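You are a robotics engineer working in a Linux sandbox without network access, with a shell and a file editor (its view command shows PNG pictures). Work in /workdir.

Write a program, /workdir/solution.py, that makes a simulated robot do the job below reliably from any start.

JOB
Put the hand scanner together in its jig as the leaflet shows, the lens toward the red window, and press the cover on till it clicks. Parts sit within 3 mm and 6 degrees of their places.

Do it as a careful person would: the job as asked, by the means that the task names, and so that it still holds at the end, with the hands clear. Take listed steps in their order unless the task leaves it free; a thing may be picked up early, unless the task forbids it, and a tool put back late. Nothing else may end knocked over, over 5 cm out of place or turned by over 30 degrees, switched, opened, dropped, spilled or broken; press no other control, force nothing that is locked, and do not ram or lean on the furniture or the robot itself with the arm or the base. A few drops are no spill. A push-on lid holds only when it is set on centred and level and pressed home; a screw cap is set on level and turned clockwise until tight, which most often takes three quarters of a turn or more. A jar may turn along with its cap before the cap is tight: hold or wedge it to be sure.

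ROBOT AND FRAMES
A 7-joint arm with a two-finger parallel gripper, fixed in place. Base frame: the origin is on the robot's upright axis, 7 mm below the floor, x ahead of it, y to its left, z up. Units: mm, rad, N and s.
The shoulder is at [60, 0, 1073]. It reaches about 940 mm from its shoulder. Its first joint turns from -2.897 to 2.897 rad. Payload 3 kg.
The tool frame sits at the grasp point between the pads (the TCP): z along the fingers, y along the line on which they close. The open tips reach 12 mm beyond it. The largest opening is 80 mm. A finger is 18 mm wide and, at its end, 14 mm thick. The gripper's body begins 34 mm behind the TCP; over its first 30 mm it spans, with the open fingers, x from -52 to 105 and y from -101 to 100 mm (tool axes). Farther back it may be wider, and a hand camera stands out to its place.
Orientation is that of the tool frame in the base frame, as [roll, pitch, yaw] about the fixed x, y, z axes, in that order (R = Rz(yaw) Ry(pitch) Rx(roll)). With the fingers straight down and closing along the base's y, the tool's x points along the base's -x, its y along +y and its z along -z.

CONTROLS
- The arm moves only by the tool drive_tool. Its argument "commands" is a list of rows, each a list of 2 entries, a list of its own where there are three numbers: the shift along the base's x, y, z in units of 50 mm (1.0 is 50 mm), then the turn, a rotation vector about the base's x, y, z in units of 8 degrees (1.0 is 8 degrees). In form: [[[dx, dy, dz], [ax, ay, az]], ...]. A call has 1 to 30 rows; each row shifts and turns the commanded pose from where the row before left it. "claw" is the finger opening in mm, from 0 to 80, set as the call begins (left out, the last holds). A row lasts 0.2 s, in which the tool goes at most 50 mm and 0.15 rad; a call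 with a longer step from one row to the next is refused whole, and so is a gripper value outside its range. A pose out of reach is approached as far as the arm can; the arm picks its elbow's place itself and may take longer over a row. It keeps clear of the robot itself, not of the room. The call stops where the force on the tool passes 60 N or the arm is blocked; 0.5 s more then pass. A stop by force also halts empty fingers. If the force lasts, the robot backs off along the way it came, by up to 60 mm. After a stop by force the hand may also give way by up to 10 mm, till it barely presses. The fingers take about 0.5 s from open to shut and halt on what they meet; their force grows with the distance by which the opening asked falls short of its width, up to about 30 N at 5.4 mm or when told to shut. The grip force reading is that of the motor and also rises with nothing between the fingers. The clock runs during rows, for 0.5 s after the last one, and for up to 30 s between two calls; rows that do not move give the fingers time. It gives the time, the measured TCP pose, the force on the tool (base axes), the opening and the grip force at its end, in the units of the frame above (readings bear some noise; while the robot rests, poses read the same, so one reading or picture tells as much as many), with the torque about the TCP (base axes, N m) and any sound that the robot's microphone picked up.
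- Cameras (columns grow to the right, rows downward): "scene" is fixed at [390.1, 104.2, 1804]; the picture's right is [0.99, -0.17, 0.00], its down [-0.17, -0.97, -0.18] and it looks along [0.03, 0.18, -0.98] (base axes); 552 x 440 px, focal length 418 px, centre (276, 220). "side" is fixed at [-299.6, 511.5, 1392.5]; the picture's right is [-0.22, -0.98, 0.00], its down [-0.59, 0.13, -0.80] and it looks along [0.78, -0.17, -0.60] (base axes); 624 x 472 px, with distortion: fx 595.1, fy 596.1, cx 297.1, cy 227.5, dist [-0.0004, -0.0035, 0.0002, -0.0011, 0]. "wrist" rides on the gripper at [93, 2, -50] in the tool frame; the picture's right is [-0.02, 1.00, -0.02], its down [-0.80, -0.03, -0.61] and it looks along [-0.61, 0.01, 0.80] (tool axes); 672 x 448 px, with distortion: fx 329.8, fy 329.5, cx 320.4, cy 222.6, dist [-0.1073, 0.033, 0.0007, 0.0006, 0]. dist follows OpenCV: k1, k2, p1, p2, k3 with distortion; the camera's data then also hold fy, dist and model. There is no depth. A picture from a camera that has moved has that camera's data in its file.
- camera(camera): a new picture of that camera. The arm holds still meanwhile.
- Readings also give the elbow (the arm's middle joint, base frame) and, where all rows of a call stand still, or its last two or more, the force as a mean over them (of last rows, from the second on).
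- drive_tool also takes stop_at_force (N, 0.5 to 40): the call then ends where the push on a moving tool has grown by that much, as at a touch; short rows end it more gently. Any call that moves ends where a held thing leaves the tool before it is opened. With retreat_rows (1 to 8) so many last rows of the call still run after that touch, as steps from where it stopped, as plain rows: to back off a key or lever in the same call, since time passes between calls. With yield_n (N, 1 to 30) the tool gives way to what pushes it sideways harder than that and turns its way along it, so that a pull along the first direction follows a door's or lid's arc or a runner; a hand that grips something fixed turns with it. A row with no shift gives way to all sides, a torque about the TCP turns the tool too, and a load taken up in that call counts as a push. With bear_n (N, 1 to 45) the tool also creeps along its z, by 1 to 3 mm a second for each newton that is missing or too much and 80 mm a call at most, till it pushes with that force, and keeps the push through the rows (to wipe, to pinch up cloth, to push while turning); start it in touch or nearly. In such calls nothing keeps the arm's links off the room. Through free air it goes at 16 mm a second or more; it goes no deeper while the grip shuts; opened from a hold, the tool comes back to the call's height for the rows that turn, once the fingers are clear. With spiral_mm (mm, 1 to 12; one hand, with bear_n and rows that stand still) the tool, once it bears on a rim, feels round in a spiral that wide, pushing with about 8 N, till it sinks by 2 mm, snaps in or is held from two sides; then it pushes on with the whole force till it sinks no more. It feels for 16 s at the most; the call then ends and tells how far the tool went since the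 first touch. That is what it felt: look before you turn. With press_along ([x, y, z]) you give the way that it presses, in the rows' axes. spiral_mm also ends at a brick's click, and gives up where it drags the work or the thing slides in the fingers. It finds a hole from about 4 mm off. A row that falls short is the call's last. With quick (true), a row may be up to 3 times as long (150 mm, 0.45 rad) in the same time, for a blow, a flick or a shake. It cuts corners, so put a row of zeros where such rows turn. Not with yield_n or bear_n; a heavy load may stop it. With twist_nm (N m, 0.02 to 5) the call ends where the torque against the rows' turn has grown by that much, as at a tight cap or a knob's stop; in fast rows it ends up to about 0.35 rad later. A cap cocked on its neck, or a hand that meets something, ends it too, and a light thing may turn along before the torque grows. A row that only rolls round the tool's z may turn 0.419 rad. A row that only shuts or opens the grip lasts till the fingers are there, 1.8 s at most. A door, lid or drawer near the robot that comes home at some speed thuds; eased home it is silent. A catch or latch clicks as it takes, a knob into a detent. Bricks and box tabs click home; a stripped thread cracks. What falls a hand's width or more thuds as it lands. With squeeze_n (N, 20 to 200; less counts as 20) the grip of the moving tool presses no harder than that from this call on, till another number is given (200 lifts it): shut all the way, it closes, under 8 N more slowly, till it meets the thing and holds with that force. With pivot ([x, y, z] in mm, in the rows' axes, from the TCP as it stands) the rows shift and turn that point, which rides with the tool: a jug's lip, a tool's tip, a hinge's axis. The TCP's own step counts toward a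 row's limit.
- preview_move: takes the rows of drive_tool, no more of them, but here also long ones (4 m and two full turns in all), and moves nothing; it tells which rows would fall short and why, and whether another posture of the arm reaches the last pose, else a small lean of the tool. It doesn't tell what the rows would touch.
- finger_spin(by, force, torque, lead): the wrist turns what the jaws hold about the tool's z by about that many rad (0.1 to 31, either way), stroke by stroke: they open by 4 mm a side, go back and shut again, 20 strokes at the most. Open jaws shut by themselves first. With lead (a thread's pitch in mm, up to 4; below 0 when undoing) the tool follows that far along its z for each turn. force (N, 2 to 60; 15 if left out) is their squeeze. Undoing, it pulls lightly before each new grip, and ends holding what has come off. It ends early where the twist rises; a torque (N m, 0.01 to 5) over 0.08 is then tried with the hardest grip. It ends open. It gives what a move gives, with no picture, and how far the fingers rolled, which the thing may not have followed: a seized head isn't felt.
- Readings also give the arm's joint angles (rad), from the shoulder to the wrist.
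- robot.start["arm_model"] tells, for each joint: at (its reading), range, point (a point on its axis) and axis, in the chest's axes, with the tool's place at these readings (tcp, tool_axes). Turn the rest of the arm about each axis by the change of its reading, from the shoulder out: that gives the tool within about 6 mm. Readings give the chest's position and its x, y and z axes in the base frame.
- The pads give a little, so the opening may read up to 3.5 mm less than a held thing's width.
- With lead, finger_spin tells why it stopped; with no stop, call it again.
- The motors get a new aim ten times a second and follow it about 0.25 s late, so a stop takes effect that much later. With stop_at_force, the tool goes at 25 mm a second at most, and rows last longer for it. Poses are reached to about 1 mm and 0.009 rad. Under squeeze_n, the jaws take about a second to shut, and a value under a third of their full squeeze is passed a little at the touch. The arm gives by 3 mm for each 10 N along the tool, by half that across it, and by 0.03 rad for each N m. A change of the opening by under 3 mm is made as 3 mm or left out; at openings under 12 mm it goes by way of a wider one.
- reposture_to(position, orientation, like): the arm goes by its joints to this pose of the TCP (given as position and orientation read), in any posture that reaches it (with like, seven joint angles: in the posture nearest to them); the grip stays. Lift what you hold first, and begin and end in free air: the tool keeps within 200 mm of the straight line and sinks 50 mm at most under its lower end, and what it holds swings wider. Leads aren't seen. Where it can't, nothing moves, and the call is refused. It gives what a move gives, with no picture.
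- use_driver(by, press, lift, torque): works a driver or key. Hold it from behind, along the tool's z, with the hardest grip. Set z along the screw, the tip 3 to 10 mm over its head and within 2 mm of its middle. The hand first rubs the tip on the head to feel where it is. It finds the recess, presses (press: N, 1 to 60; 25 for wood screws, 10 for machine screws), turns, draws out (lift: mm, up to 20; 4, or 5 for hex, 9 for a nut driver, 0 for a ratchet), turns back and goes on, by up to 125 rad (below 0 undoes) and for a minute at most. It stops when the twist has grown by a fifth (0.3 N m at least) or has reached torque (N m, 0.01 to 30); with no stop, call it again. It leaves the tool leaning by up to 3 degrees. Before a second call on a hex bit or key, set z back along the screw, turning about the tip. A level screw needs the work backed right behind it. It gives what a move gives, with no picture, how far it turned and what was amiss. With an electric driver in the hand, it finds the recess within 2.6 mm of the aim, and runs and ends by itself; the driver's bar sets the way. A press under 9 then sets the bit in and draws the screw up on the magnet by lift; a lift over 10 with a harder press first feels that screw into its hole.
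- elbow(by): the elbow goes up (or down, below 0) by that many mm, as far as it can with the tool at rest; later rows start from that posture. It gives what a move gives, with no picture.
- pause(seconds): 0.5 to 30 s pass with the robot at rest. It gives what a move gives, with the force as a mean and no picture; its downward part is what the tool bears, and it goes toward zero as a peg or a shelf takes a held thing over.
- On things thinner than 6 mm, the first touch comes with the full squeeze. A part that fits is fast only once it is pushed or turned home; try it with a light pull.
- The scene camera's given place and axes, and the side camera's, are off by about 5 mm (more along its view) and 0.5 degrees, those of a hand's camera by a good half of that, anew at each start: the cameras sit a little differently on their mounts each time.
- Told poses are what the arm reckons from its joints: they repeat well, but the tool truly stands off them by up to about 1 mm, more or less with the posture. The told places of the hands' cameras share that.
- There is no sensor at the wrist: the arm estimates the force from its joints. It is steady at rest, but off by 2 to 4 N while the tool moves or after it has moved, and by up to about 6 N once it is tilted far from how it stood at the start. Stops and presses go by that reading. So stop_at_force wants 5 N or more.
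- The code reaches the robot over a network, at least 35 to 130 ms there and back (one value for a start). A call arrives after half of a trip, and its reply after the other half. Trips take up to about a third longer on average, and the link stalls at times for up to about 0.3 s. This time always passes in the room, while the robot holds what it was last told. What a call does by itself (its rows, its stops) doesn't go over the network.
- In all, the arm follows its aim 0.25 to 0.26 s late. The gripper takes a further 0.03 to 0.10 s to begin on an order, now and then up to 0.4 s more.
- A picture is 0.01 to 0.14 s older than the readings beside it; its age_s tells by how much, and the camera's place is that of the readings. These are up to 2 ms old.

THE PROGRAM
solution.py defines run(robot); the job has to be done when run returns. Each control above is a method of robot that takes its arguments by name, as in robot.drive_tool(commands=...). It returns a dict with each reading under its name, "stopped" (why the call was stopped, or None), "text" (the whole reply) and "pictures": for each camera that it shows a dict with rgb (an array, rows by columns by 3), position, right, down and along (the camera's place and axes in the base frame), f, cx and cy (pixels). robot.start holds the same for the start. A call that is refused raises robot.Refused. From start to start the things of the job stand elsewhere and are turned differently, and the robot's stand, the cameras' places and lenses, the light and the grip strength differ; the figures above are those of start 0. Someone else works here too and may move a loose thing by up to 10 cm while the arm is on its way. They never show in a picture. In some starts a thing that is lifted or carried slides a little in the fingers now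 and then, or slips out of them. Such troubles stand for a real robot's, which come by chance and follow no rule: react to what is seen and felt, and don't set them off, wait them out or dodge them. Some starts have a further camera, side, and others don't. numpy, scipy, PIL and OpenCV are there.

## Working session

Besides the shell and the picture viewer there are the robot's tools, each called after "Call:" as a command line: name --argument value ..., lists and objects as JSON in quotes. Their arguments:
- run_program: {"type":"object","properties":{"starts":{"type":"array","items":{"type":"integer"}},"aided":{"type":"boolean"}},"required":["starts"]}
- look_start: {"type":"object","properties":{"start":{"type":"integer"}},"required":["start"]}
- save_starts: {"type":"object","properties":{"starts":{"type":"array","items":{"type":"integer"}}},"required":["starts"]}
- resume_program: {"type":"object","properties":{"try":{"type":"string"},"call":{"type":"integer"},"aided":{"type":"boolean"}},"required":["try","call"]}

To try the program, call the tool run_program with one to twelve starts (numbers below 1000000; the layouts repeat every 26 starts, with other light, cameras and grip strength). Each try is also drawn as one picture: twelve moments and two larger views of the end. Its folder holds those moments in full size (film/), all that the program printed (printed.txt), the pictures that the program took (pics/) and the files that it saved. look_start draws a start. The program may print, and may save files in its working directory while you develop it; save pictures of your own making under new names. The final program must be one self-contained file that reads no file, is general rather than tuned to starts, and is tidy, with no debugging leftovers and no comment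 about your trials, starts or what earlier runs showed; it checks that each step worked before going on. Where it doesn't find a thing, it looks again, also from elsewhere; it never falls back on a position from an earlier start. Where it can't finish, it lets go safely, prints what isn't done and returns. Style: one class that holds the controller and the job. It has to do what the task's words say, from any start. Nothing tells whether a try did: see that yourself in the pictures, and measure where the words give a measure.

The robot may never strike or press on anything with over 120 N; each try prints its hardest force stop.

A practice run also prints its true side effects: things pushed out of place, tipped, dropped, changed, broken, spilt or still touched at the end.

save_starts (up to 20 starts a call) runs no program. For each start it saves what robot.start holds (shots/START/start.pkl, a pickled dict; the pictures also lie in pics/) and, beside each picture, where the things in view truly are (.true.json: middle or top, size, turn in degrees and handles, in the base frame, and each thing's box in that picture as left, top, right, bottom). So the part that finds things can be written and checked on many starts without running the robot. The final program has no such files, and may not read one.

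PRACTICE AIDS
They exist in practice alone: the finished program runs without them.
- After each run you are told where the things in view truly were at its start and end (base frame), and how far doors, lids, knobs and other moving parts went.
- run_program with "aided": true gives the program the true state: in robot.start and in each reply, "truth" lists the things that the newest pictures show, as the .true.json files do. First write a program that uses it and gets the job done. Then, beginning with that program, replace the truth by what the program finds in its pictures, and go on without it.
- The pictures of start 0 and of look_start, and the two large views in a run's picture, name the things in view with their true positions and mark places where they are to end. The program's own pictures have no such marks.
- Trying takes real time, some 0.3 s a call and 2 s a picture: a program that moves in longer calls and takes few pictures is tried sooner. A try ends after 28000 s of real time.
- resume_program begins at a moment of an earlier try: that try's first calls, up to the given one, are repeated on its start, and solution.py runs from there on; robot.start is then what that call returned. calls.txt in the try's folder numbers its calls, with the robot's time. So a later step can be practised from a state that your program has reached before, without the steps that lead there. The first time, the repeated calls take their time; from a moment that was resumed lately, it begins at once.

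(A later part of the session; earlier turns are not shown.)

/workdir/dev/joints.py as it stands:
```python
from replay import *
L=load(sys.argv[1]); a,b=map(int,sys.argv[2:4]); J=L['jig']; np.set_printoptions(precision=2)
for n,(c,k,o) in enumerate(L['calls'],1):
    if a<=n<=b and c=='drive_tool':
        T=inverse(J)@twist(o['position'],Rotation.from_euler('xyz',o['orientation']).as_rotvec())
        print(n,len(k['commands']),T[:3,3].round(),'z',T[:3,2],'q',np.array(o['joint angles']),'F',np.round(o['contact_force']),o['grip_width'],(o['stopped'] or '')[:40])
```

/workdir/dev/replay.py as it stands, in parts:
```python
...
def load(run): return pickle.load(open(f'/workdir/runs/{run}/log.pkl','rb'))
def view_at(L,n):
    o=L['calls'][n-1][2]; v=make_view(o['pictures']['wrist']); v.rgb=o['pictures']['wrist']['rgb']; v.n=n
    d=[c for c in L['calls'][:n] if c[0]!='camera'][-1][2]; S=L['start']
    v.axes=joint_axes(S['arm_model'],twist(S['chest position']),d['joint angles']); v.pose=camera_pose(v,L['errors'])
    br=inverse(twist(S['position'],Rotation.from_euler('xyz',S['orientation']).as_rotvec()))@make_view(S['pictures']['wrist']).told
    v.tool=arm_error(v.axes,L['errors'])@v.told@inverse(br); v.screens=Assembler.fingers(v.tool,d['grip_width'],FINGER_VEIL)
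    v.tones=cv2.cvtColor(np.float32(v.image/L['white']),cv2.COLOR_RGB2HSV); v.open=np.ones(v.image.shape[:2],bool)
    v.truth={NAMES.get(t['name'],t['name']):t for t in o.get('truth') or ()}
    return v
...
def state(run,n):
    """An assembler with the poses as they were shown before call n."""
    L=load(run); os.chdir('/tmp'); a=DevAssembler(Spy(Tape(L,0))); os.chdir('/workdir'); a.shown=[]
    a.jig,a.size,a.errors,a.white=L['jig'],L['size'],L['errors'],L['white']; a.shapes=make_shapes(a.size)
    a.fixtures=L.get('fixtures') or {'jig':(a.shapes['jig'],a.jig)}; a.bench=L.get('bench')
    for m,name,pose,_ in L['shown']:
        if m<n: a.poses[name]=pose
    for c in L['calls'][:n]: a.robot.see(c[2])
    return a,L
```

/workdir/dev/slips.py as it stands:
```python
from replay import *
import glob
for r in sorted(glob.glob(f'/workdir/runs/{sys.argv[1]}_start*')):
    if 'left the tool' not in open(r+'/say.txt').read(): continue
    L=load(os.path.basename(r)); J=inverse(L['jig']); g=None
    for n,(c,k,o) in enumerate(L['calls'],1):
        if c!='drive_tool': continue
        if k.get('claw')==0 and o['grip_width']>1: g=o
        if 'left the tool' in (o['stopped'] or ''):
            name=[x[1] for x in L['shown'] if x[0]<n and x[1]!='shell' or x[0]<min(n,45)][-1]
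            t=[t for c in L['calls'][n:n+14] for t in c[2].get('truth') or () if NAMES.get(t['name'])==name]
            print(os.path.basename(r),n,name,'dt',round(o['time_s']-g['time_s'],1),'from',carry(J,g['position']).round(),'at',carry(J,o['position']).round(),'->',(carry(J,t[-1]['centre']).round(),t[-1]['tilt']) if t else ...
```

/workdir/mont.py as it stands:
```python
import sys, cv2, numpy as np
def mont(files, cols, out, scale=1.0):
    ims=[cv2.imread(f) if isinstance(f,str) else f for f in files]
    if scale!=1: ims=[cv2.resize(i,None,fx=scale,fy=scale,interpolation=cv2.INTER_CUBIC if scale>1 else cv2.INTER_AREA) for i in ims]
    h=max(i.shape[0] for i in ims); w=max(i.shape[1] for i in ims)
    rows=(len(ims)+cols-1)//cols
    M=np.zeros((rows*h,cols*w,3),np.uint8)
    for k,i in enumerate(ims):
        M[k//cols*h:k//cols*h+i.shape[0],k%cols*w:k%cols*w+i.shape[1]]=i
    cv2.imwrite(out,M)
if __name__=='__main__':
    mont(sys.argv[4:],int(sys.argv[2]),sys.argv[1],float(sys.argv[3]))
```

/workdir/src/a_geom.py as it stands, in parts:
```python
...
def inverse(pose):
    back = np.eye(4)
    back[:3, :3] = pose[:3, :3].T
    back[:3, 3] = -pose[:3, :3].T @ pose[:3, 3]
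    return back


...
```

View /workdir/v/a.png

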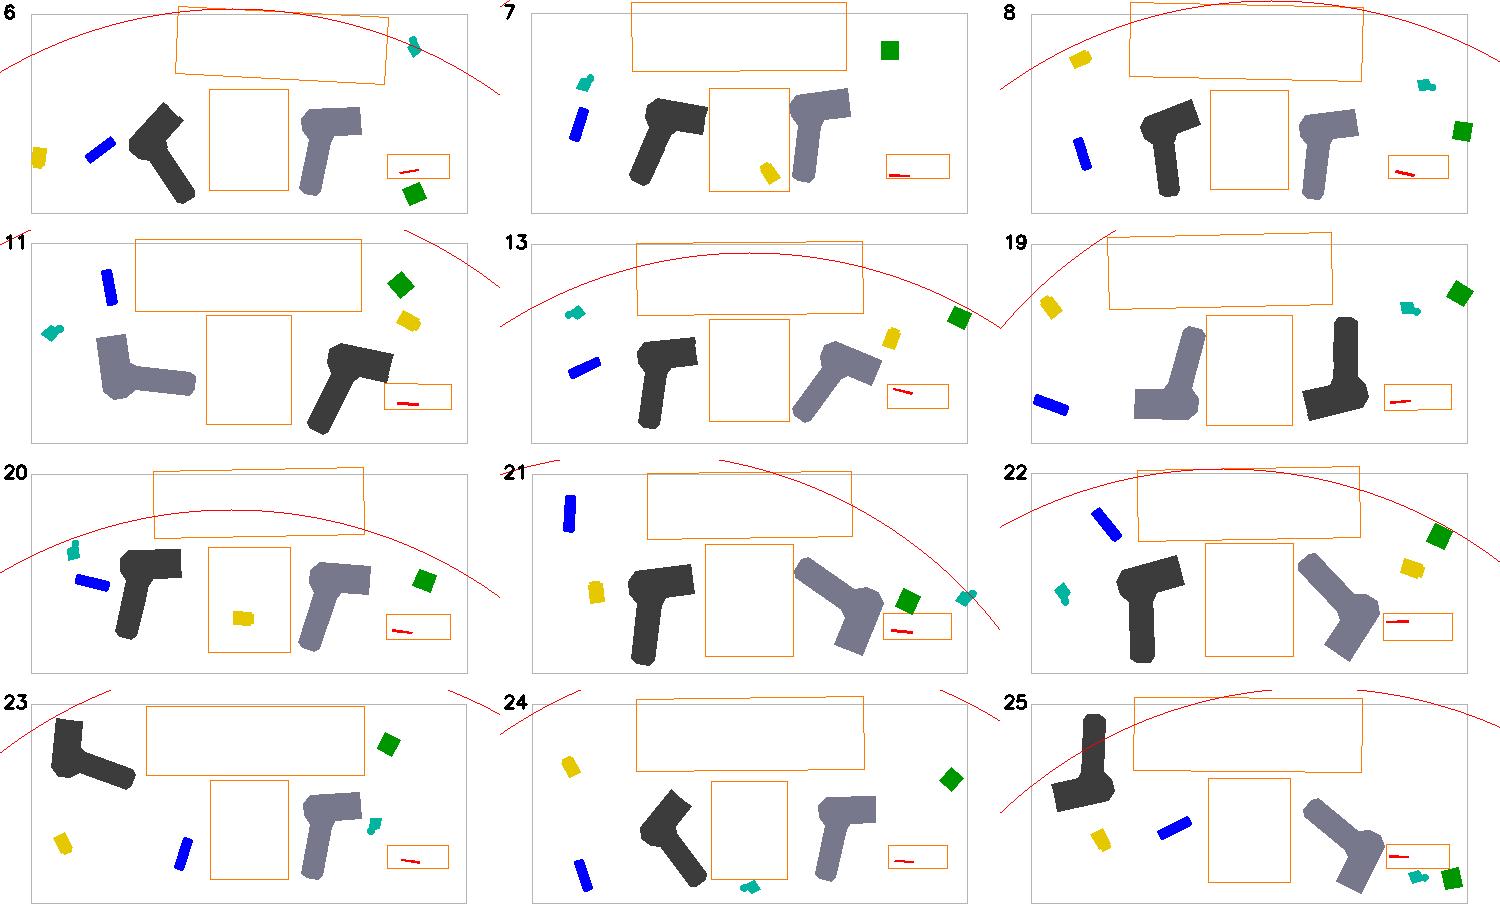

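Call:
run_program --starts '[7,8,11,19,20,21,22,23,25]' --aided true

```text
start 7: the program ran to its end; ended at 379 s after 219 calls; force stops 1, the hardest at 177 N; side effects: none; picture: runs/019_start7/film.png
truly, at the start (base frame, mm): lower scanner shell middle [300.0, 422.0, 760.0], turned -64.0 degrees; silver scan module middle [373.0, 233.0, 770.0], turned 71.0 degrees; blue battery pack middle [232.0, 583.0, 763.0], turned 108.0 degrees; red scanner window middle [516.0, 28.0, 767.0], turned 35.0 degrees; green circuit board middle [699.0, 185.0, 752.0], turned -143.0 degrees; teal scanner trigger middle [304.0, 621.0, 757.0], turned -169.0 degrees; scanner cover middle [487.0, 195.0, 756.0], turned -46.0 degrees; scanner leaflet middle [543.0, 432.0, 885.0], turned -54.0 degrees; light switch rocker middle [743.0, 243.0, 1197.0], turned to 7.0 degrees (shut -7.0, open 7.0)
truly, at the end (base frame, mm): lower scanner shell middle [399.0, 301.0, 767.0], turned -54.0 degrees; silver scan module middle [463.0, 312.0, 773.0], turned -54.0 degrees; blue battery pack middle [232.0, 583.0, 763.0], turned 108.0 degrees; red scanner window middle [502.0, 154.0, 746.0], turned 176.0 degrees; green circuit board middle [699.0, 185.0, 752.0], turned -143.0 degrees; teal scanner trigger middle [304.0, 621.0, 757.0], turned -169.0 degrees; scanner cover middle [487.0, 195.0, 756.0], turned -46.0 degrees; scanner leaflet middle [543.0, 432.0, 885.0], turned -54.0 degrees; shoelace pack middle [662.0, -148.0, 754.0], turned 71.0 degrees; button tin middle [500.0, -240.0, 754.0], turned -64.0 degrees; brown order box inner wall middle [627.0, -289.0, 746.0], turned to -0.0 degrees (shut 90.0, open 0.0)
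truly, parts that move: light switch rocker turns from -7 (shut) to 7 (open) degrees: 7 at the start, 7 to 7 on the way, 7 at the end; brown order box inner wall turns from 90 (shut) to 0 (open) degrees: -0 at the start, -0 to -0 on the way, -0 at the end; brown order box wall top turns from 90 (shut) to 0 (open) degrees: -0 at the start, -0 to -0 on the way, -0 at the end; brown order box front wall turns from 90 (shut) to 0 (open) degrees: -0 at the start, -0 to -0 on the way, -0 at the end; brown order box left front ear turns from 90 (shut) to 0 (open) degrees: -0 at the start, -0 to -0 on the way, -0 at the end; brown order box right front ear turns from 90 (shut) to 0 (open) degrees: -0 at the start, -0 to -0 on the way, -0 at the end
Trouble: the window slipped out of the fingers.
Trouble: the fingers did not close on the window.
Trouble: the fingers did not close on the window.
Trouble: the fingers did not close on the window.
Trouble: the window is not where it was.
Trouble: the fingers did not close on the window.
Trouble: the window is not where it was.
Trouble: the window does not lie in the fingers as it should.
Not done: window, board, battery, trigger, cover not in place.

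start 8: the program ran to its end; ended at 453 s after 274 calls; force stops 0; side effects: none; picture: runs/019_start8/film.png
truly, at the start (base frame, mm): lower scanner shell middle [376.0, 536.0, 760.0], turned -27.0 degrees; silver scan module middle [382.0, 790.0, 762.0], turned -25.0 degrees; blue battery pack middle [249.0, 665.0, 763.0], turned -30.0 degrees; red scanner window middle [639.0, 181.0, 767.0], turned 30.0 degrees; green circuit board middle [772.0, 155.0, 753.0], turned 32.0 degrees; teal scanner trigger middle [792.0, 265.0, 757.0], turned 134.0 degrees; scanner cover middle [566.0, 313.0, 757.0], turned -40.0 degrees; button tin middle [601.0, -146.0, 755.0], turned -31.0 degrees
truly, at the end (base frame, mm): lower scanner shell middle [484.0, 445.0, 767.0], turned -48.0 degrees; silver scan module middle [543.0, 462.0, 773.0], turned -48.0 degrees; blue battery pack middle [433.0, 443.0, 773.0], turned -61.0 degrees; red scanner window middle [561.0, 444.0, 774.0], turned 132.0 degrees; green circuit board middle [513.0, 494.0, 779.0], turned -50.0 degrees; teal scanner trigger middle [485.0, 455.0, 775.0], turned -61.0 degrees; scanner cover middle [484.0, 445.0, 787.0], turned -48.0 degrees; scanner leaflet middle [614.0, 574.0, 897.0], turned -49.0 degrees
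truly, parts that move: brown order box inner wall turns from 90 (shut) to 0 (open) degrees: -0 at the start, -0 to -0 on the way, -0 at the end; brown order box wall top turns from 90 (shut) to 0 (open) degrees: -0 at the start, -0 to -0 on the way, -0 at the end; brown order box front wall turns from 90 (shut) to 0 (open) degrees: -0 at the start, -0 to -0 on the way, -0 at the end; brown order box left front ear turns from 90 (shut) to 0 (open) degrees: -0 at the start, -0 to -0 on the way, -0 at the end; brown order box right front ear turns from 90 (shut) to 0 (open) degrees: -0 at the start, -0 to -0 on the way, -0 at the end; light switch rocker turns from -7 (shut) to 7 (open) degrees: 7 at the start, 7 to 7 on the way, 7 at the end; brown order box left side turns from 90 (shut) to 0 (open) degrees: 0 at the start, 0 to 0 on the way, 0 at the end
Done: the scanner is together.

start 11: the program ran to its end; ended at 590 s after 329 calls; force stops 0; side effects: none; picture: runs/019_start11/film.png
truly, at the start (base frame, mm): lower scanner shell middle [572.0, 201.0, 753.0], turned -53.0 degrees; silver scan module middle [749.0, 227.0, 756.0], turned -70.0 degrees; blue battery pack middle [357.0, 657.0, 756.0], turned -30.0 degrees; red scanner window middle [642.0, 109.0, 761.0], turned 45.0 degrees; green circuit board middle [783.0, 291.0, 745.0], turned 89.0 degrees; teal scanner trigger middle [221.0, 664.0, 750.0], turned -175.0 degrees; scanner cover middle [313.0, 495.0, 750.0], turned 57.0 degrees; scanner leaflet middle [575.0, 498.0, 887.0], turned -41.0 degrees
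truly, at the end (base frame, mm): lower scanner shell middle [455.0, 358.0, 761.0], turned -41.0 degrees; silver scan module middle [738.0, 203.0, 751.0], turned -50.0 degrees; blue battery pack middle [357.0, 657.0, 756.0], turned -30.0 degrees; red scanner window middle [642.0, 109.0, 761.0], turned 45.0 degrees; green circuit board middle [783.0, 291.0, 745.0], turned 89.0 degrees; teal scanner trigger middle [221.0, 664.0, 750.0], turned -175.0 degrees; scanner cover middle [313.0, 495.0, 750.0], turned 57.0 degrees; shoelace pack middle [777.0, 0.0, 759.0], turned -5.0 degrees; light switch rocker middle [803.0, 378.0, 1190.0], turned to 7.0 degrees (shut -7.0, open 7.0); brown order box left front ear middle [931.0, -114.0, 739.0], turned to -0.0 degrees (shut 90.0, open 0.0); scanner leaflet middle [575.0, 498.0, 887.0], turned -41.0 degrees; brown order box inner wall middle [805.0, -167.0, 739.0], turned to -0.0 degrees (shut 90.0, open 0.0); brown order box wall top middle [827.0, -186.0, 739.0], turned to -0.0 degrees (shut 90.0, open 0.0); brown order box front wall middle [849.0, -206.0, 739.0], turned to -0.0 degrees (shut 90.0, open 0.0)
truly, parts that move: brown order box inner wall turns from 90 (shut) to 0 (open) degrees: -0 at the start, -0 to -0 on the way, -0 at the end; brown order box wall top turns from 90 (shut) to 0 (open) degrees: -0 at the start, -0 to -0 on the way, -0 at the end; brown order box front wall turns from 90 (shut) to 0 (open) degrees: -0 at the start, -0 to -0 on the way, -0 at the end; brown order box left front ear turns from 90 (shut) to 0 (open) degrees: -0 at the start, -0 to -0 on the way, -0 at the end; light switch rocker turns from -7 (shut) to 7 (open) degrees: 7 at the start, 7 to 7 on the way, 7 at the end; brown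 order box left side turns from 90 (shut) to 0 (open) degrees: 0 at the start, 0 to 0 on the way, 0 at the end
Trouble: the module slipped out of the fingers.
Trouble: the module is nowhere to be seen.
Trouble: the module is nowhere to be seen.
Trouble: the module is nowhere to be seen.
Trouble: the module is nowhere to be seen.
Trouble: the module is nowhere to be seen.
Trouble: the module is nowhere to be seen.
Trouble: the module is nowhere to be seen.
Trouble: the module is nowhere to be seen.
Trouble: the module is nowhere to be seen.
Not done: module, window, board, battery, trigger, cover not in place.

start 19: the program ran to its end; ended at 559 s after 328 calls; force stops 0; side effects: none; picture: runs/019_start19/film.png
truly, at the start (base frame, mm): lower scanner shell middle [466.0, 280.0, 756.0], turned 134.0 degrees; silver scan module middle [293.0, 806.0, 759.0], turned 69.0 degrees; blue battery pack middle [130.0, 710.0, 759.0], turned -170.0 degrees; red scanner window middle [473.0, 132.0, 764.0], turned 35.0 degrees; green circuit board middle [711.0, 139.0, 748.0], turned 87.0 degrees; teal scanner trigger middle [638.0, 207.0, 753.0], turned 117.0 degrees; scanner cover middle [299.0, 543.0, 752.0], turned 119.0 degrees; scanner leaflet middle [511.0, 554.0, 885.0], turned -58.0 degrees
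truly, at the end (base frame, mm): lower scanner shell middle [379.0, 415.0, 764.0], turned -60.0 degrees; blue battery pack middle [324.0, 425.0, 771.0], turned 107.0 degrees; red scanner window middle [462.0, 395.0, 771.0], turned 120.0 degrees; green circuit board middle [422.0, 462.0, 778.0], turned -59.0 degrees; teal scanner trigger middle [383.0, 425.0, 772.0], turned -73.0 degrees; scanner cover middle [379.0, 415.0, 786.0], turned -60.0 degrees; scanner leaflet middle [511.0, 554.0, 885.0], turned -58.0 degrees; light switch rocker middle [715.0, 321.0, 1193.0], turned to 7.0 degrees (shut -7.0, open 7.0)
truly, parts that move: brown order box inner wall turns from 90 (shut) to 0 (open) degrees: -0 at the start, -0 to -0 on the way, -0 at the end; brown order box wall top turns from 90 (shut) to 0 (open) degrees: -0 at the start, -0 to -0 on the way, -0 at the end; brown order box front wall turns from 90 (shut) to 0 (open) degrees: -0 at the start, -0 to -0 on the way, -0 at the end; brown order box left front ear turns from 90 (shut) to 0 (open) degrees: -0 at the start, -0 to -0 on the way, -0 at the end; brown order box right front ear turns from 90 (shut) to 0 (open) degrees: -0 at the start, -0 to -0 on the way, -0 at the end; light switch rocker turns from -7 (shut) to 7 (open) degrees: 7 at the start, 7 to 7 on the way, 7 at the end; brown order box left side turns from 90 (shut) to 0 (open) degrees: 0 at the start, 0 to 0 on the way, 0 at the end
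Trouble: the board slipped out of the fingers.
Trouble: the board slipped out of the fingers.
Trouble: the cover slipped out of the fingers.
Done: the scanner is together.

start 20: the program ran to its end; ended at 464 s after 281 calls; force stops 0; side effects: none; picture: runs/019_start20/film.png
truly, at the start (base frame, mm): lower scanner shell middle [439.0, 625.0, 746.0], turned -43.0 degrees; silver scan module middle [539.0, 465.0, 756.0], turned -47.0 degrees; blue battery pack middle [378.0, 715.0, 749.0], turned -148.0 degrees; red scanner window middle [742.0, 235.0, 753.0], turned 40.0 degrees; green circuit board middle [841.0, 276.0, 738.0], turned -65.0 degrees; teal scanner trigger middle [395.0, 786.0, 743.0], turned -127.0 degrees; scanner cover middle [679.0, 357.0, 742.0], turned -48.0 degrees
truly, at the end (base frame, mm): lower scanner shell middle [572.0, 482.0, 754.0], turned -44.0 degrees; silver scan module middle [634.0, 505.0, 759.0], turned -44.0 degrees; blue battery pack middle [519.0, 476.0, 760.0], turned 122.0 degrees; red scanner window middle [653.0, 485.0, 760.0], turned 136.0 degrees; green circuit board middle [600.0, 536.0, 766.0], turned -44.0 degrees; teal scanner trigger middle [573.0, 492.0, 761.0], turned -58.0 degrees; scanner cover middle [572.0, 482.0, 775.0], turned -44.0 degrees; scanner leaflet middle [712.0, 599.0, 869.0], turned -43.0 degrees; light switch rocker middle [920.0, 485.0, 1183.0], turned to 7.0 degrees (shut -7.0, open 7.0)
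truly, parts that move: brown order box inner wall turns from 90 (shut) to 0 (open) degrees: -0 at the start, -0 to -0 on the way, -0 at the end; brown order box wall top turns from 90 (shut) to 0 (open) degrees: -0 at the start, -0 to -0 on the way, -0 at the end; brown order box front wall turns from 90 (shut) to 0 (open) degrees: -0 at the start, -0 to -0 on the way, -0 at the end; brown order box left front ear turns from 90 (shut) to 0 (open) degrees: -0 at the start, -0 to -0 on the way, -0 at the end; brown order box right front ear turns from 90 (shut) to 0 (open) degrees: -0 at the start, -0 to -0 on the way, -0 at the end; light switch rocker turns from -7 (shut) to 7 (open) degrees: 7 at the start, 7 to 7 on the way, 7 at the end
Trouble: the cover is not where it was.
Done: the scanner is together.

start 21: the program ran to its end; ended at 736 s after 411 calls; force stops 0; side effects: none; picture: runs/019_start21/film.png
truly, at the start (base frame, mm): lower scanner shell middle [513.0, 336.0, 748.0], turned -42.0 degrees; silver scan module middle [465.0, 461.0, 751.0], turned 49.0 degrees; blue battery pack middle [546.0, 598.0, 751.0], turned 127.0 degrees; red scanner window middle [792.0, -33.0, 756.0], turned 36.0 degrees; green circuit board middle [844.0, -4.0, 742.0], turned 17.0 degrees; teal scanner trigger middle [923.0, -84.0, 745.0], turned -178.0 degrees; scanner cover middle [744.0, 103.0, 744.0], turned -161.0 degrees
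truly, at the end (base frame, mm): lower scanner shell middle [646.0, 227.0, 756.0], turned -49.0 degrees; silver scan module middle [713.0, 245.0, 763.0], turned -49.0 degrees; blue battery pack middle [589.0, 227.0, 763.0], turned -63.0 degrees; red scanner window middle [733.0, 223.0, 764.0], turned -49.0 degrees; green circuit board middle [681.0, 282.0, 770.0], turned -49.0 degrees; teal scanner trigger middle [495.0, 305.0, 743.0], turned -3.0 degrees; scanner cover middle [744.0, 103.0, 744.0], turned -161.0 degrees; scanner leaflet middle [784.0, 348.0, 866.0], turned -49.0 degrees; light switch rocker middle [993.0, 198.0, 1184.0], turned to 7.0 degrees (shut -7.0, open 7.0)
truly, parts that move: brown order box inner wall turns from 90 (shut) to 0 (open) degrees: -0 at the start, -0 to -0 on the way, -0 at the end; brown order box wall top turns from 90 (shut) to 0 (open) degrees: -0 at the start, -0 to -0 on the way, -0 at the end; brown order box front wall turns from 90 (shut) to 0 (open) degrees: -0 at the start, -0 to -0 on the way, -0 at the end; brown order box left front ear turns from 90 (shut) to 0 (open) degrees: -0 at the start, -0 to -0 on the way, -0 at the end; light switch rocker turns from -7 (shut) to 7 (open) degrees: 7 at the start, 7 to 7 on the way, 7 at the end; brown order box right front ear turns from 90 (shut) to 0 (open) degrees: -0 at the start, -0 to -0 on the way, -0 at the end; brown order box left side turns from 90 (shut) to 0 (open) degrees: 0 at the start, 0 to 0 on the way, 0 at the end
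Trouble: the shell does not lie in the fingers as it should.
Trouble: the shell does not lie in the fingers as it should.
Trouble: the module slipped out of the fingers.
Trouble: the trigger slipped out of the fingers.
Trouble: the trigger slipped out of the fingers.
Trouble: the trigger is not where it was.
Trouble: the trigger slipped out of the fingers.
Trouble: the trigger is not where it was.
Trouble: there is no way to take the trigger as it lies.
Not done: trigger, cover not in place.

start 22: the program ran to its end; ended at 417 s after 264 calls; force stops 0; side effects: none; picture: runs/019_start22/film.png
truly, at the start (base frame, mm): lower scanner shell middle [351.0, 544.0, 750.0], turned -25.0 degrees; silver scan module middle [781.0, 286.0, 753.0], turned -58.0 degrees; blue battery pack middle [388.0, 731.0, 754.0], turned -2.0 degrees; red scanner window middle [694.0, 228.0, 759.0], turned 52.0 degrees; green circuit board middle [862.0, 300.0, 743.0], turned 25.0 degrees; teal scanner trigger middle [238.0, 682.0, 747.0], turned 84.0 degrees; scanner cover middle [613.0, 338.0, 747.0], turned -164.0 degrees; button tin middle [738.0, -144.0, 743.0], turned -4.0 degrees; shoelace pack middle [838.0, 51.0, 744.0], turned 76.0 degrees; brown order box inner wall middle [861.0, -78.0, 735.0], turned to -0.0 degrees (shut 90.0, open 0.0); brown order box right front ear middle [827.0, -210.0, 735.0], turned to -0.0 degrees (shut 90.0, open 0.0); brown order box wall top middle [883.0, -97.0, 735.0], turned to -0.0 degrees (shut 90.0, open 0.0); brown order box front wall middle [906.0, -116.0, 735.0], turned to -0.0 degrees (shut 90.0, open 0.0)
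truly, at the end (base frame, mm): lower scanner shell middle [503.0, 442.0, 759.0], turned -40.0 degrees; silver scan module middle [567.0, 471.0, 765.0], turned -40.0 degrees; blue battery pack middle [446.0, 433.0, 766.0], turned 126.0 degrees; red scanner window middle [590.0, 452.0, 766.0], turned 140.0 degrees; green circuit board middle [529.0, 503.0, 773.0], turned -40.0 degrees; teal scanner trigger middle [503.0, 453.0, 767.0], turned -55.0 degrees; scanner cover middle [503.0, 442.0, 781.0], turned -40.0 degrees; scanner leaflet middle [620.0, 583.0, 881.0], turned -40.0 degrees; light switch rocker middle [850.0, 467.0, 1187.0], turned to 7.0 degrees (shut -7.0, open 7.0)
truly, parts that move: brown order box inner wall turns from 90 (shut) to 0 (open) degrees: -0 at the start, -0 to -0 on the way, -0 at the end; brown order box right front ear turns from 90 (shut) to 0 (open) degrees: -0 at the start, -0 to -0 on the way, -0 at the end; brown order box wall top turns from 90 (shut) to 0 (open) degrees: -0 at the start, -0 to -0 on the way, -0 at the end; brown order box front wall turns from 90 (shut) to 0 (open) degrees: -0 at the start, -0 to -0 on the way, -0 at the end; brown order box left front ear turns from 90 (shut) to 0 (open) degrees: -0 at the start, -0 to -0 on the way, -0 at the end; light switch rocker turns from -7 (shut) to 7 (open) degrees: 7 at the start, 7 to 7 on the way, 7 at the end; brown order box left side turns from 90 (shut) to 0 (open) degrees: 0 at the start, 0 to 0 on the way, 0 at the end
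Done: the scanner is together.

start 23: the program ran to its end; ended at 624 s after 404 calls; force stops 0; side effects: none; picture: runs/019_start23/film.png
truly, at the start (base frame, mm): lower scanner shell middle [410.0, 696.0, 756.0], turned 30.0 degrees; silver scan module middle [235.0, 644.0, 758.0], turned -115.0 degrees; blue battery pack middle [356.0, 446.0, 759.0], turned -72.0 degrees; red scanner window middle [602.0, 85.0, 763.0], turned 28.0 degrees; green circuit board middle [759.0, 252.0, 749.0], turned 7.0 degrees; teal scanner trigger middle [616.0, 181.0, 753.0], turned 27.0 degrees; scanner cover middle [551.0, 237.0, 752.0], turned -50.0 degrees; scanner leaflet middle [612.0, 464.0, 884.0], turned -54.0 degrees
truly, at the end (base frame, mm): lower scanner shell middle [467.0, 371.0, 763.0], turned -54.0 degrees; silver scan module middle [528.0, 383.0, 769.0], turned -54.0 degrees; blue battery pack middle [416.0, 375.0, 769.0], turned 113.0 degrees; red scanner window middle [544.0, 362.0, 769.0], turned 125.0 degrees; green circuit board middle [502.0, 417.0, 775.0], turned -53.0 degrees; teal scanner trigger middle [469.0, 380.0, 770.0], turned -68.0 degrees; scanner cover middle [467.0, 371.0, 783.0], turned -54.0 degrees; scanner leaflet middle [612.0, 464.0, 884.0], turned -54.0 degrees
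truly, parts that move: brown order box inner wall turns from 90 (shut) to 0 (open) degrees: -0 at the start, -0 to -0 on the way, -0 at the end; brown order box wall top turns from 90 (shut) to 0 (open) degrees: -0 at the start, -0 to -0 on the way, -0 at the end; brown order box front wall turns from 90 (shut) to 0 (open) degrees: -0 at the start, -0 to -0 on the way, -0 at the end; brown order box left front ear turns from 90 (shut) to 0 (open) degrees: -0 at the start, -0 to -0 on the way, -0 at the end; light switch rocker turns from -7 (shut) to 7 (open) degrees: 7 at the start, 7 to 7 on the way, 7 at the end; brown order box right front ear turns from 90 (shut) to 0 (open) degrees: -0 at the start, -0 to -0 on the way, -0 at the end; brown order box left side turns from 90 (shut) to 0 (open) degrees: 0 at the start, 0 to 0 on the way, 0 at the end
Trouble: the module is not where it was.
Trouble: the hand met something on its way to the trigger.
Trouble: the hand met something on its way to the trigger.
Trouble: the cover slipped out of the fingers.
Trouble: the cover does not go in.
Trouble: the cover slipped out of the fingers.
Done: the scanner is together.

start 25: the program ran to its end; ended at 436 s after 263 calls; force stops 0; side effects: none; picture: runs/019_start25/film.png
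truly, at the start (base frame, mm): lower scanner shell middle [325.0, 821.0, 754.0], turned 143.0 degrees; silver scan module middle [236.0, 691.0, 756.0], turned -110.0 degrees; blue battery pack middle [346.0, 600.0, 757.0], turned -113.0 degrees; red scanner window middle [586.0, 237.0, 761.0], turned 41.0 degrees; green circuit board middle [620.0, 132.0, 746.0], turned 52.0 degrees; teal scanner trigger middle [581.0, 184.0, 751.0], turned 145.0 degrees; scanner cover middle [525.0, 344.0, 750.0], turned -165.0 degrees; button tin middle [585.0, -119.0, 748.0], turned -42.0 degrees; shoelace pack middle [741.0, 23.0, 748.0], turned 24.0 degrees; scanner leaflet middle [574.0, 608.0, 888.0], turned -49.0 degrees
truly, at the end (base frame, mm): lower scanner shell middle [436.0, 489.0, 762.0], turned -49.0 degrees; silver scan module middle [499.0, 506.0, 767.0], turned -49.0 degrees; blue battery pack middle [382.0, 488.0, 768.0], turned 117.0 degrees; red scanner window middle [516.0, 484.0, 768.0], turned 130.0 degrees; green circuit board middle [468.0, 540.0, 774.0], turned -48.0 degrees; teal scanner trigger middle [438.0, 499.0, 769.0], turned -62.0 degrees; scanner cover middle [436.0, 489.0, 782.0], turned -49.0 degrees; scanner leaflet middle [574.0, 608.0, 888.0], turned -49.0 degrees; light switch rocker middle [783.0, 458.0, 1191.0], turned to 7.0 degrees (shut -7.0, open 7.0)
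truly, parts that move: brown order box inner wall turns from 90 (shut) to 0 (open) degrees: -0 at the start, -0 to -0 on the way, -0 at the end; brown order box wall top turns from 90 (shut) to 0 (open) degrees: -0 at the start, -0 to -0 on the way, -0 at the end; brown order box front wall turns from 90 (shut) to 0 (open) degrees: -0 at the start, -0 to -0 on the way, -0 at the end; brown order box left front ear turns from 90 (shut) to 0 (open) degrees: -0 at the start, -0 to -0 on the way, -0 at the end; brown order box right front ear turns from 90 (shut) to 0 (open) degrees: -0 at the start, -0 to -0 on the way, -0 at the end; light switch rocker turns from -7 (shut) to 7 (open) degrees: 7 at the start, 7 to 7 on the way, 7 at the end; brown order box left side turns from 90 (shut) to 0 (open) degrees: 0 at the start, 0 to 0 on the way, 0 at the end
Trouble: the module slipped out of the fingers.
Done: the scanner is together.
```

```bash
cd /workdir; cd dev; export OMP_NUM_THREADS=1 OPENBLAS_NUM_THREADS=1; python3 slips.py 019; grep -n -B6 -A3 "60 N\|177" ../runs/019_start7/say.txt | cut -c1-190; sed -n '/slipped/,$p' ../runs/019_start7/say.txt | grep "PLAN\|grip\|aside\|found" | cut -c1-100
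```

```text
019_start11 61 module dt 3.8 from [306.  94.  43.] at [305.  15. 110.] -> (array([315.,  69.,  13.]), 90)
019_start19 136 board dt 3.9 from [405. 150.  19.] at [405.  97.  77.] -> (array([404., 131.,   8.]), 0)
019_start19 156 board dt 8.5 from [407. 133.  16.] at [111. -19. 113.] -> (array([143., -20.,   8.]), 0)
019_start19 280 cover dt 3.9 from [-130.  -11.   25.] at [-131.  -10.  125.] -> (array([-155.,    4.,   12.]), 0)
019_start21 111 module dt 5.1 from [-293.   18.   36.] at [-130.   42.   97.] -> (array([-161.,   40.,   20.]), 0)
019_start21 251 trigger dt 4.1 from [405.  -4.  30.] at [369.  -3.  74.] -> (array([372.,  31.,  13.]), 90)
019_start21 270 trigger dt 9.0 from [369.  27.  30.] at [-157.   22.   62.] -> (array([-177.,  -86.,   14.]), 180)
019_start21 316 trigger dt 5.4 from [-151.  -53.   15.] at [-163.  -57.   43.] -> (array([-171.,  -59.,   14.]), 180)
019_start23 261 cover dt 3.8 from [131. -27.  16.] at [112. -27. 113.] -> (array([137., -48.,  10.]), 0)
019_start23 324 cover dt 44.6 from [108. -58.  23.] at [-330.   -6.   57.] -> (array([-292.,   -0.,   10.]), 0)
019_start25 66 module dt 7.9 from [-286.  -20.   34.] at [29. 57. 69.] -> (array([28., 59., 29.]), 0)
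019_start7 87 window dt 2.1 from [290. -67.  44.] at [290. -67.  82.] -> (array([295., -81.,   4.]), 98)
165-206 still cover [0.9 1.0] 0.84
166-206 still board [0.5 0.5] 0.81
167-206 still shell [1.0] 0.75
168-206 still module [0.9 0.9] 0.81
169-206 still window [1.0 1.0] 0.94
170-209 refit window 0.86 0.97 [-0.1 0.0 0.1] 89.99
171:210   !! stops so far: 1, the hardest at 177 N / stopped in row 1: the force on the tool passed its limit at 177 N (the readings are from after the stop); the commanded pose is now the m
172-210 grip 36.20 36.97 0.00 [-0.1 1.9 0.8]
173:211   !! stops so far: 1, the hardest at 177 N
174:212   !! stops so far: 1, the hardest at 177 N
175-213 held window 0.34 0.01 [-1.3 -1.2 -5.7] [0.7 -5.6 1.9]
176-213 TROUBLE the window does not lie in the fingers as it should
177:214   !! stops so far: 1, the hardest at 177 N
178:215   !! stops so far: 1, the hardest at 177 N
179:216   !! stops so far: 1, the hardest at 177 N
180:217   !! stops so far: 1, the hardest at 177 N
181:218   !! stops so far: 1, the hardest at 177 N
182:219   !! stops so far: 1, the hardest at 177 N
183-219 cpu 104.88
94 found window 0.87 [true [0.7 -0.1 -0.7] 87.2 98]
94 aside window 8.75 [176.3 -70.0 1.9] 36.97 3.40
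104 grip 0.00 36.97 23.30 [0.1 1.7 1.5]
106 aside window 10.36 [176.3 -70.0 1.9] 36.97 8.14
116 grip 0.00 36.97 23.10 [0.7 2.6 1.4]
118 aside window 12.25 [176.3 -70.0 1.9] 36.97 12.15
128 grip 36.00 36.97 31.50 [-0.7 2.6 -0.6]
138 aside window 7.20 [176.3 -70.0 1.9] 36.97 0.09
148 grip 36.20 36.97 32.00 [1.2 3.3 0.0]
158 aside window 7.55 [176.3 -70.0 1.9] 36.97 0.28
168 grip 0.00 36.97 23.80 [0.0 3.4 3.3]
170 aside window 7.46 [176.3 -70.0 1.9] 36.97 0.18
179 found window 0.94 [true [-0.1 -0.2 -0.3] -86.5 90]
179 aside window 7.70 [176.3 -70.0 1.9] 36.97 0.43
189 grip 0.00 36.97 24.90 [1.0 2.8 3.1]
191 aside window 7.45 [176.3 -70.0 1.9] 36.97 1.19
200 found window 0.95 [true [-0.1 -0.1 -0.5] 2.0 90]
200 aside window 7.78 [176.3 -25.0 1.9] 36.97 0.20
210 grip 36.20 36.97 0.00 [-0.1 1.9 0.8]
```

```bash
cd /workdir/dev; export OMP_NUM_THREADS=1 OPENBLAS_NUM_THREADS=1; python3 joints.py 019_start7 207 211 | cut -c1-150; python3 - <<'E'
from replay import *
from mont import mont
L=load('019_start7'); J=inverse(L['jig']); ims=[]
for n in (104,116,128,148,168,189,210):
    v=view_at(L,n-1); print(n,(J@v.tool)[:3,3],L['calls'][n-3][2]['stopped'],L['calls'][n-1][2]['grip_width'])
print((J@L['fixtures']['tray'][1])[:3,3],L['fixtures']['tray'][0].half)
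for n in (101,147,151,209):
    im=(255*(L['calls'][n-1][2]['pictures']['wrist']['rgb'][60:400,130:520,::-1]/255.)**.6).astype(np.uint8).copy(); cv2.putText(im,str(n),(5,20),0,.7,(0,0,255),2); ims.append(im)
mont(ims,4,'/workdir/v/a.png')
E
sed -n '/^128 grip/,/^158/p' ../runs/019_start7/say.txt | grep -v "still\|refit" | cut -c1-110
```

```text
207 3 [177. -17.  45.] z [-0.01 -0.   -1.  ] q [-0.91  0.8   1.08  2.41 -1.24  0.73  0.51] F [1. 1. 2.] 55.1 
208 8 [177. -17.  15.] z [-0.01 -0.   -1.  ] q [-0.84  0.86  0.99  2.38 -1.33  0.7   0.55] F [ 2. -0. -0.] 55.1 
210 3 [176. -17.  16.] z [-0.01 -0.   -1.  ] q [-0.84  0.86  0.99  2.38 -1.32  0.71  0.56] F [-0.  2.  1.] 36.2 stopped in row 1: the force on the too
211 2 [178. -17.  23.] z [-0.01 -0.   -1.  ] q [-0.86  0.84  1.01  2.39 -1.3   0.71  0.54] F [1. 2. 2.] 36.2 
104 [296.8 -83.6  18.9] None 0.0
116 [297.1 -83.8  18.9] None 0.0
128 [298.  -78.9  19.4] None 36.0
148 [196.6 -70.4  13.8] None 36.2
168 [196.8 -70.   14.6] None 0.0
189 [177.1 -69.   14.4] None 0.0
210 [176.8 -17.3  14.8] None 36.2
[323.9 -51.    0. ] [60.3 23.3  6.4]
128 grip 36.00 36.97 31.50 [-0.7 2.6 -0.6]
131 held window 0.86 0.99 [-0.1 -2.2 0.6] [0.0 0.3 1.1]
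133 held window 0.87 0.99 [0.0 0.1 0.1] [-0.1 -0.4 -0.4]
135 aimed [-3.3 -0.3 0.5] [-0.1 0.0 -0.2]
136 lowered [0.5 -0.2 0.1] True [1.7 0.4 1.2]
138 aside window 7.20 [176.3 -70.0 1.9] 36.97 0.09
148 grip 36.20 36.97 32.00 [1.2 3.3 0.0]
151 held window 0.89 0.96 [-0.1 -1.5 -0.1] [0.5 0.8 0.5]
153 held window 0.89 0.95 [-0.0 -0.1 0.0] [0.1 -0.0 0.1]
155 aimed [-2.1 0.3 -0.2] [-0.0 -0.2 -0.2]
156 lowered [0.8 0.5 -0.5] True [0.7 2.6 0.8]
158 aside window 7.55 [176.3 -70.0 1.9] 36.97 0.28Traceback (most recent call last):
  File "<stdin>", line 8, in <module>
KeyError: 'wrist'
```

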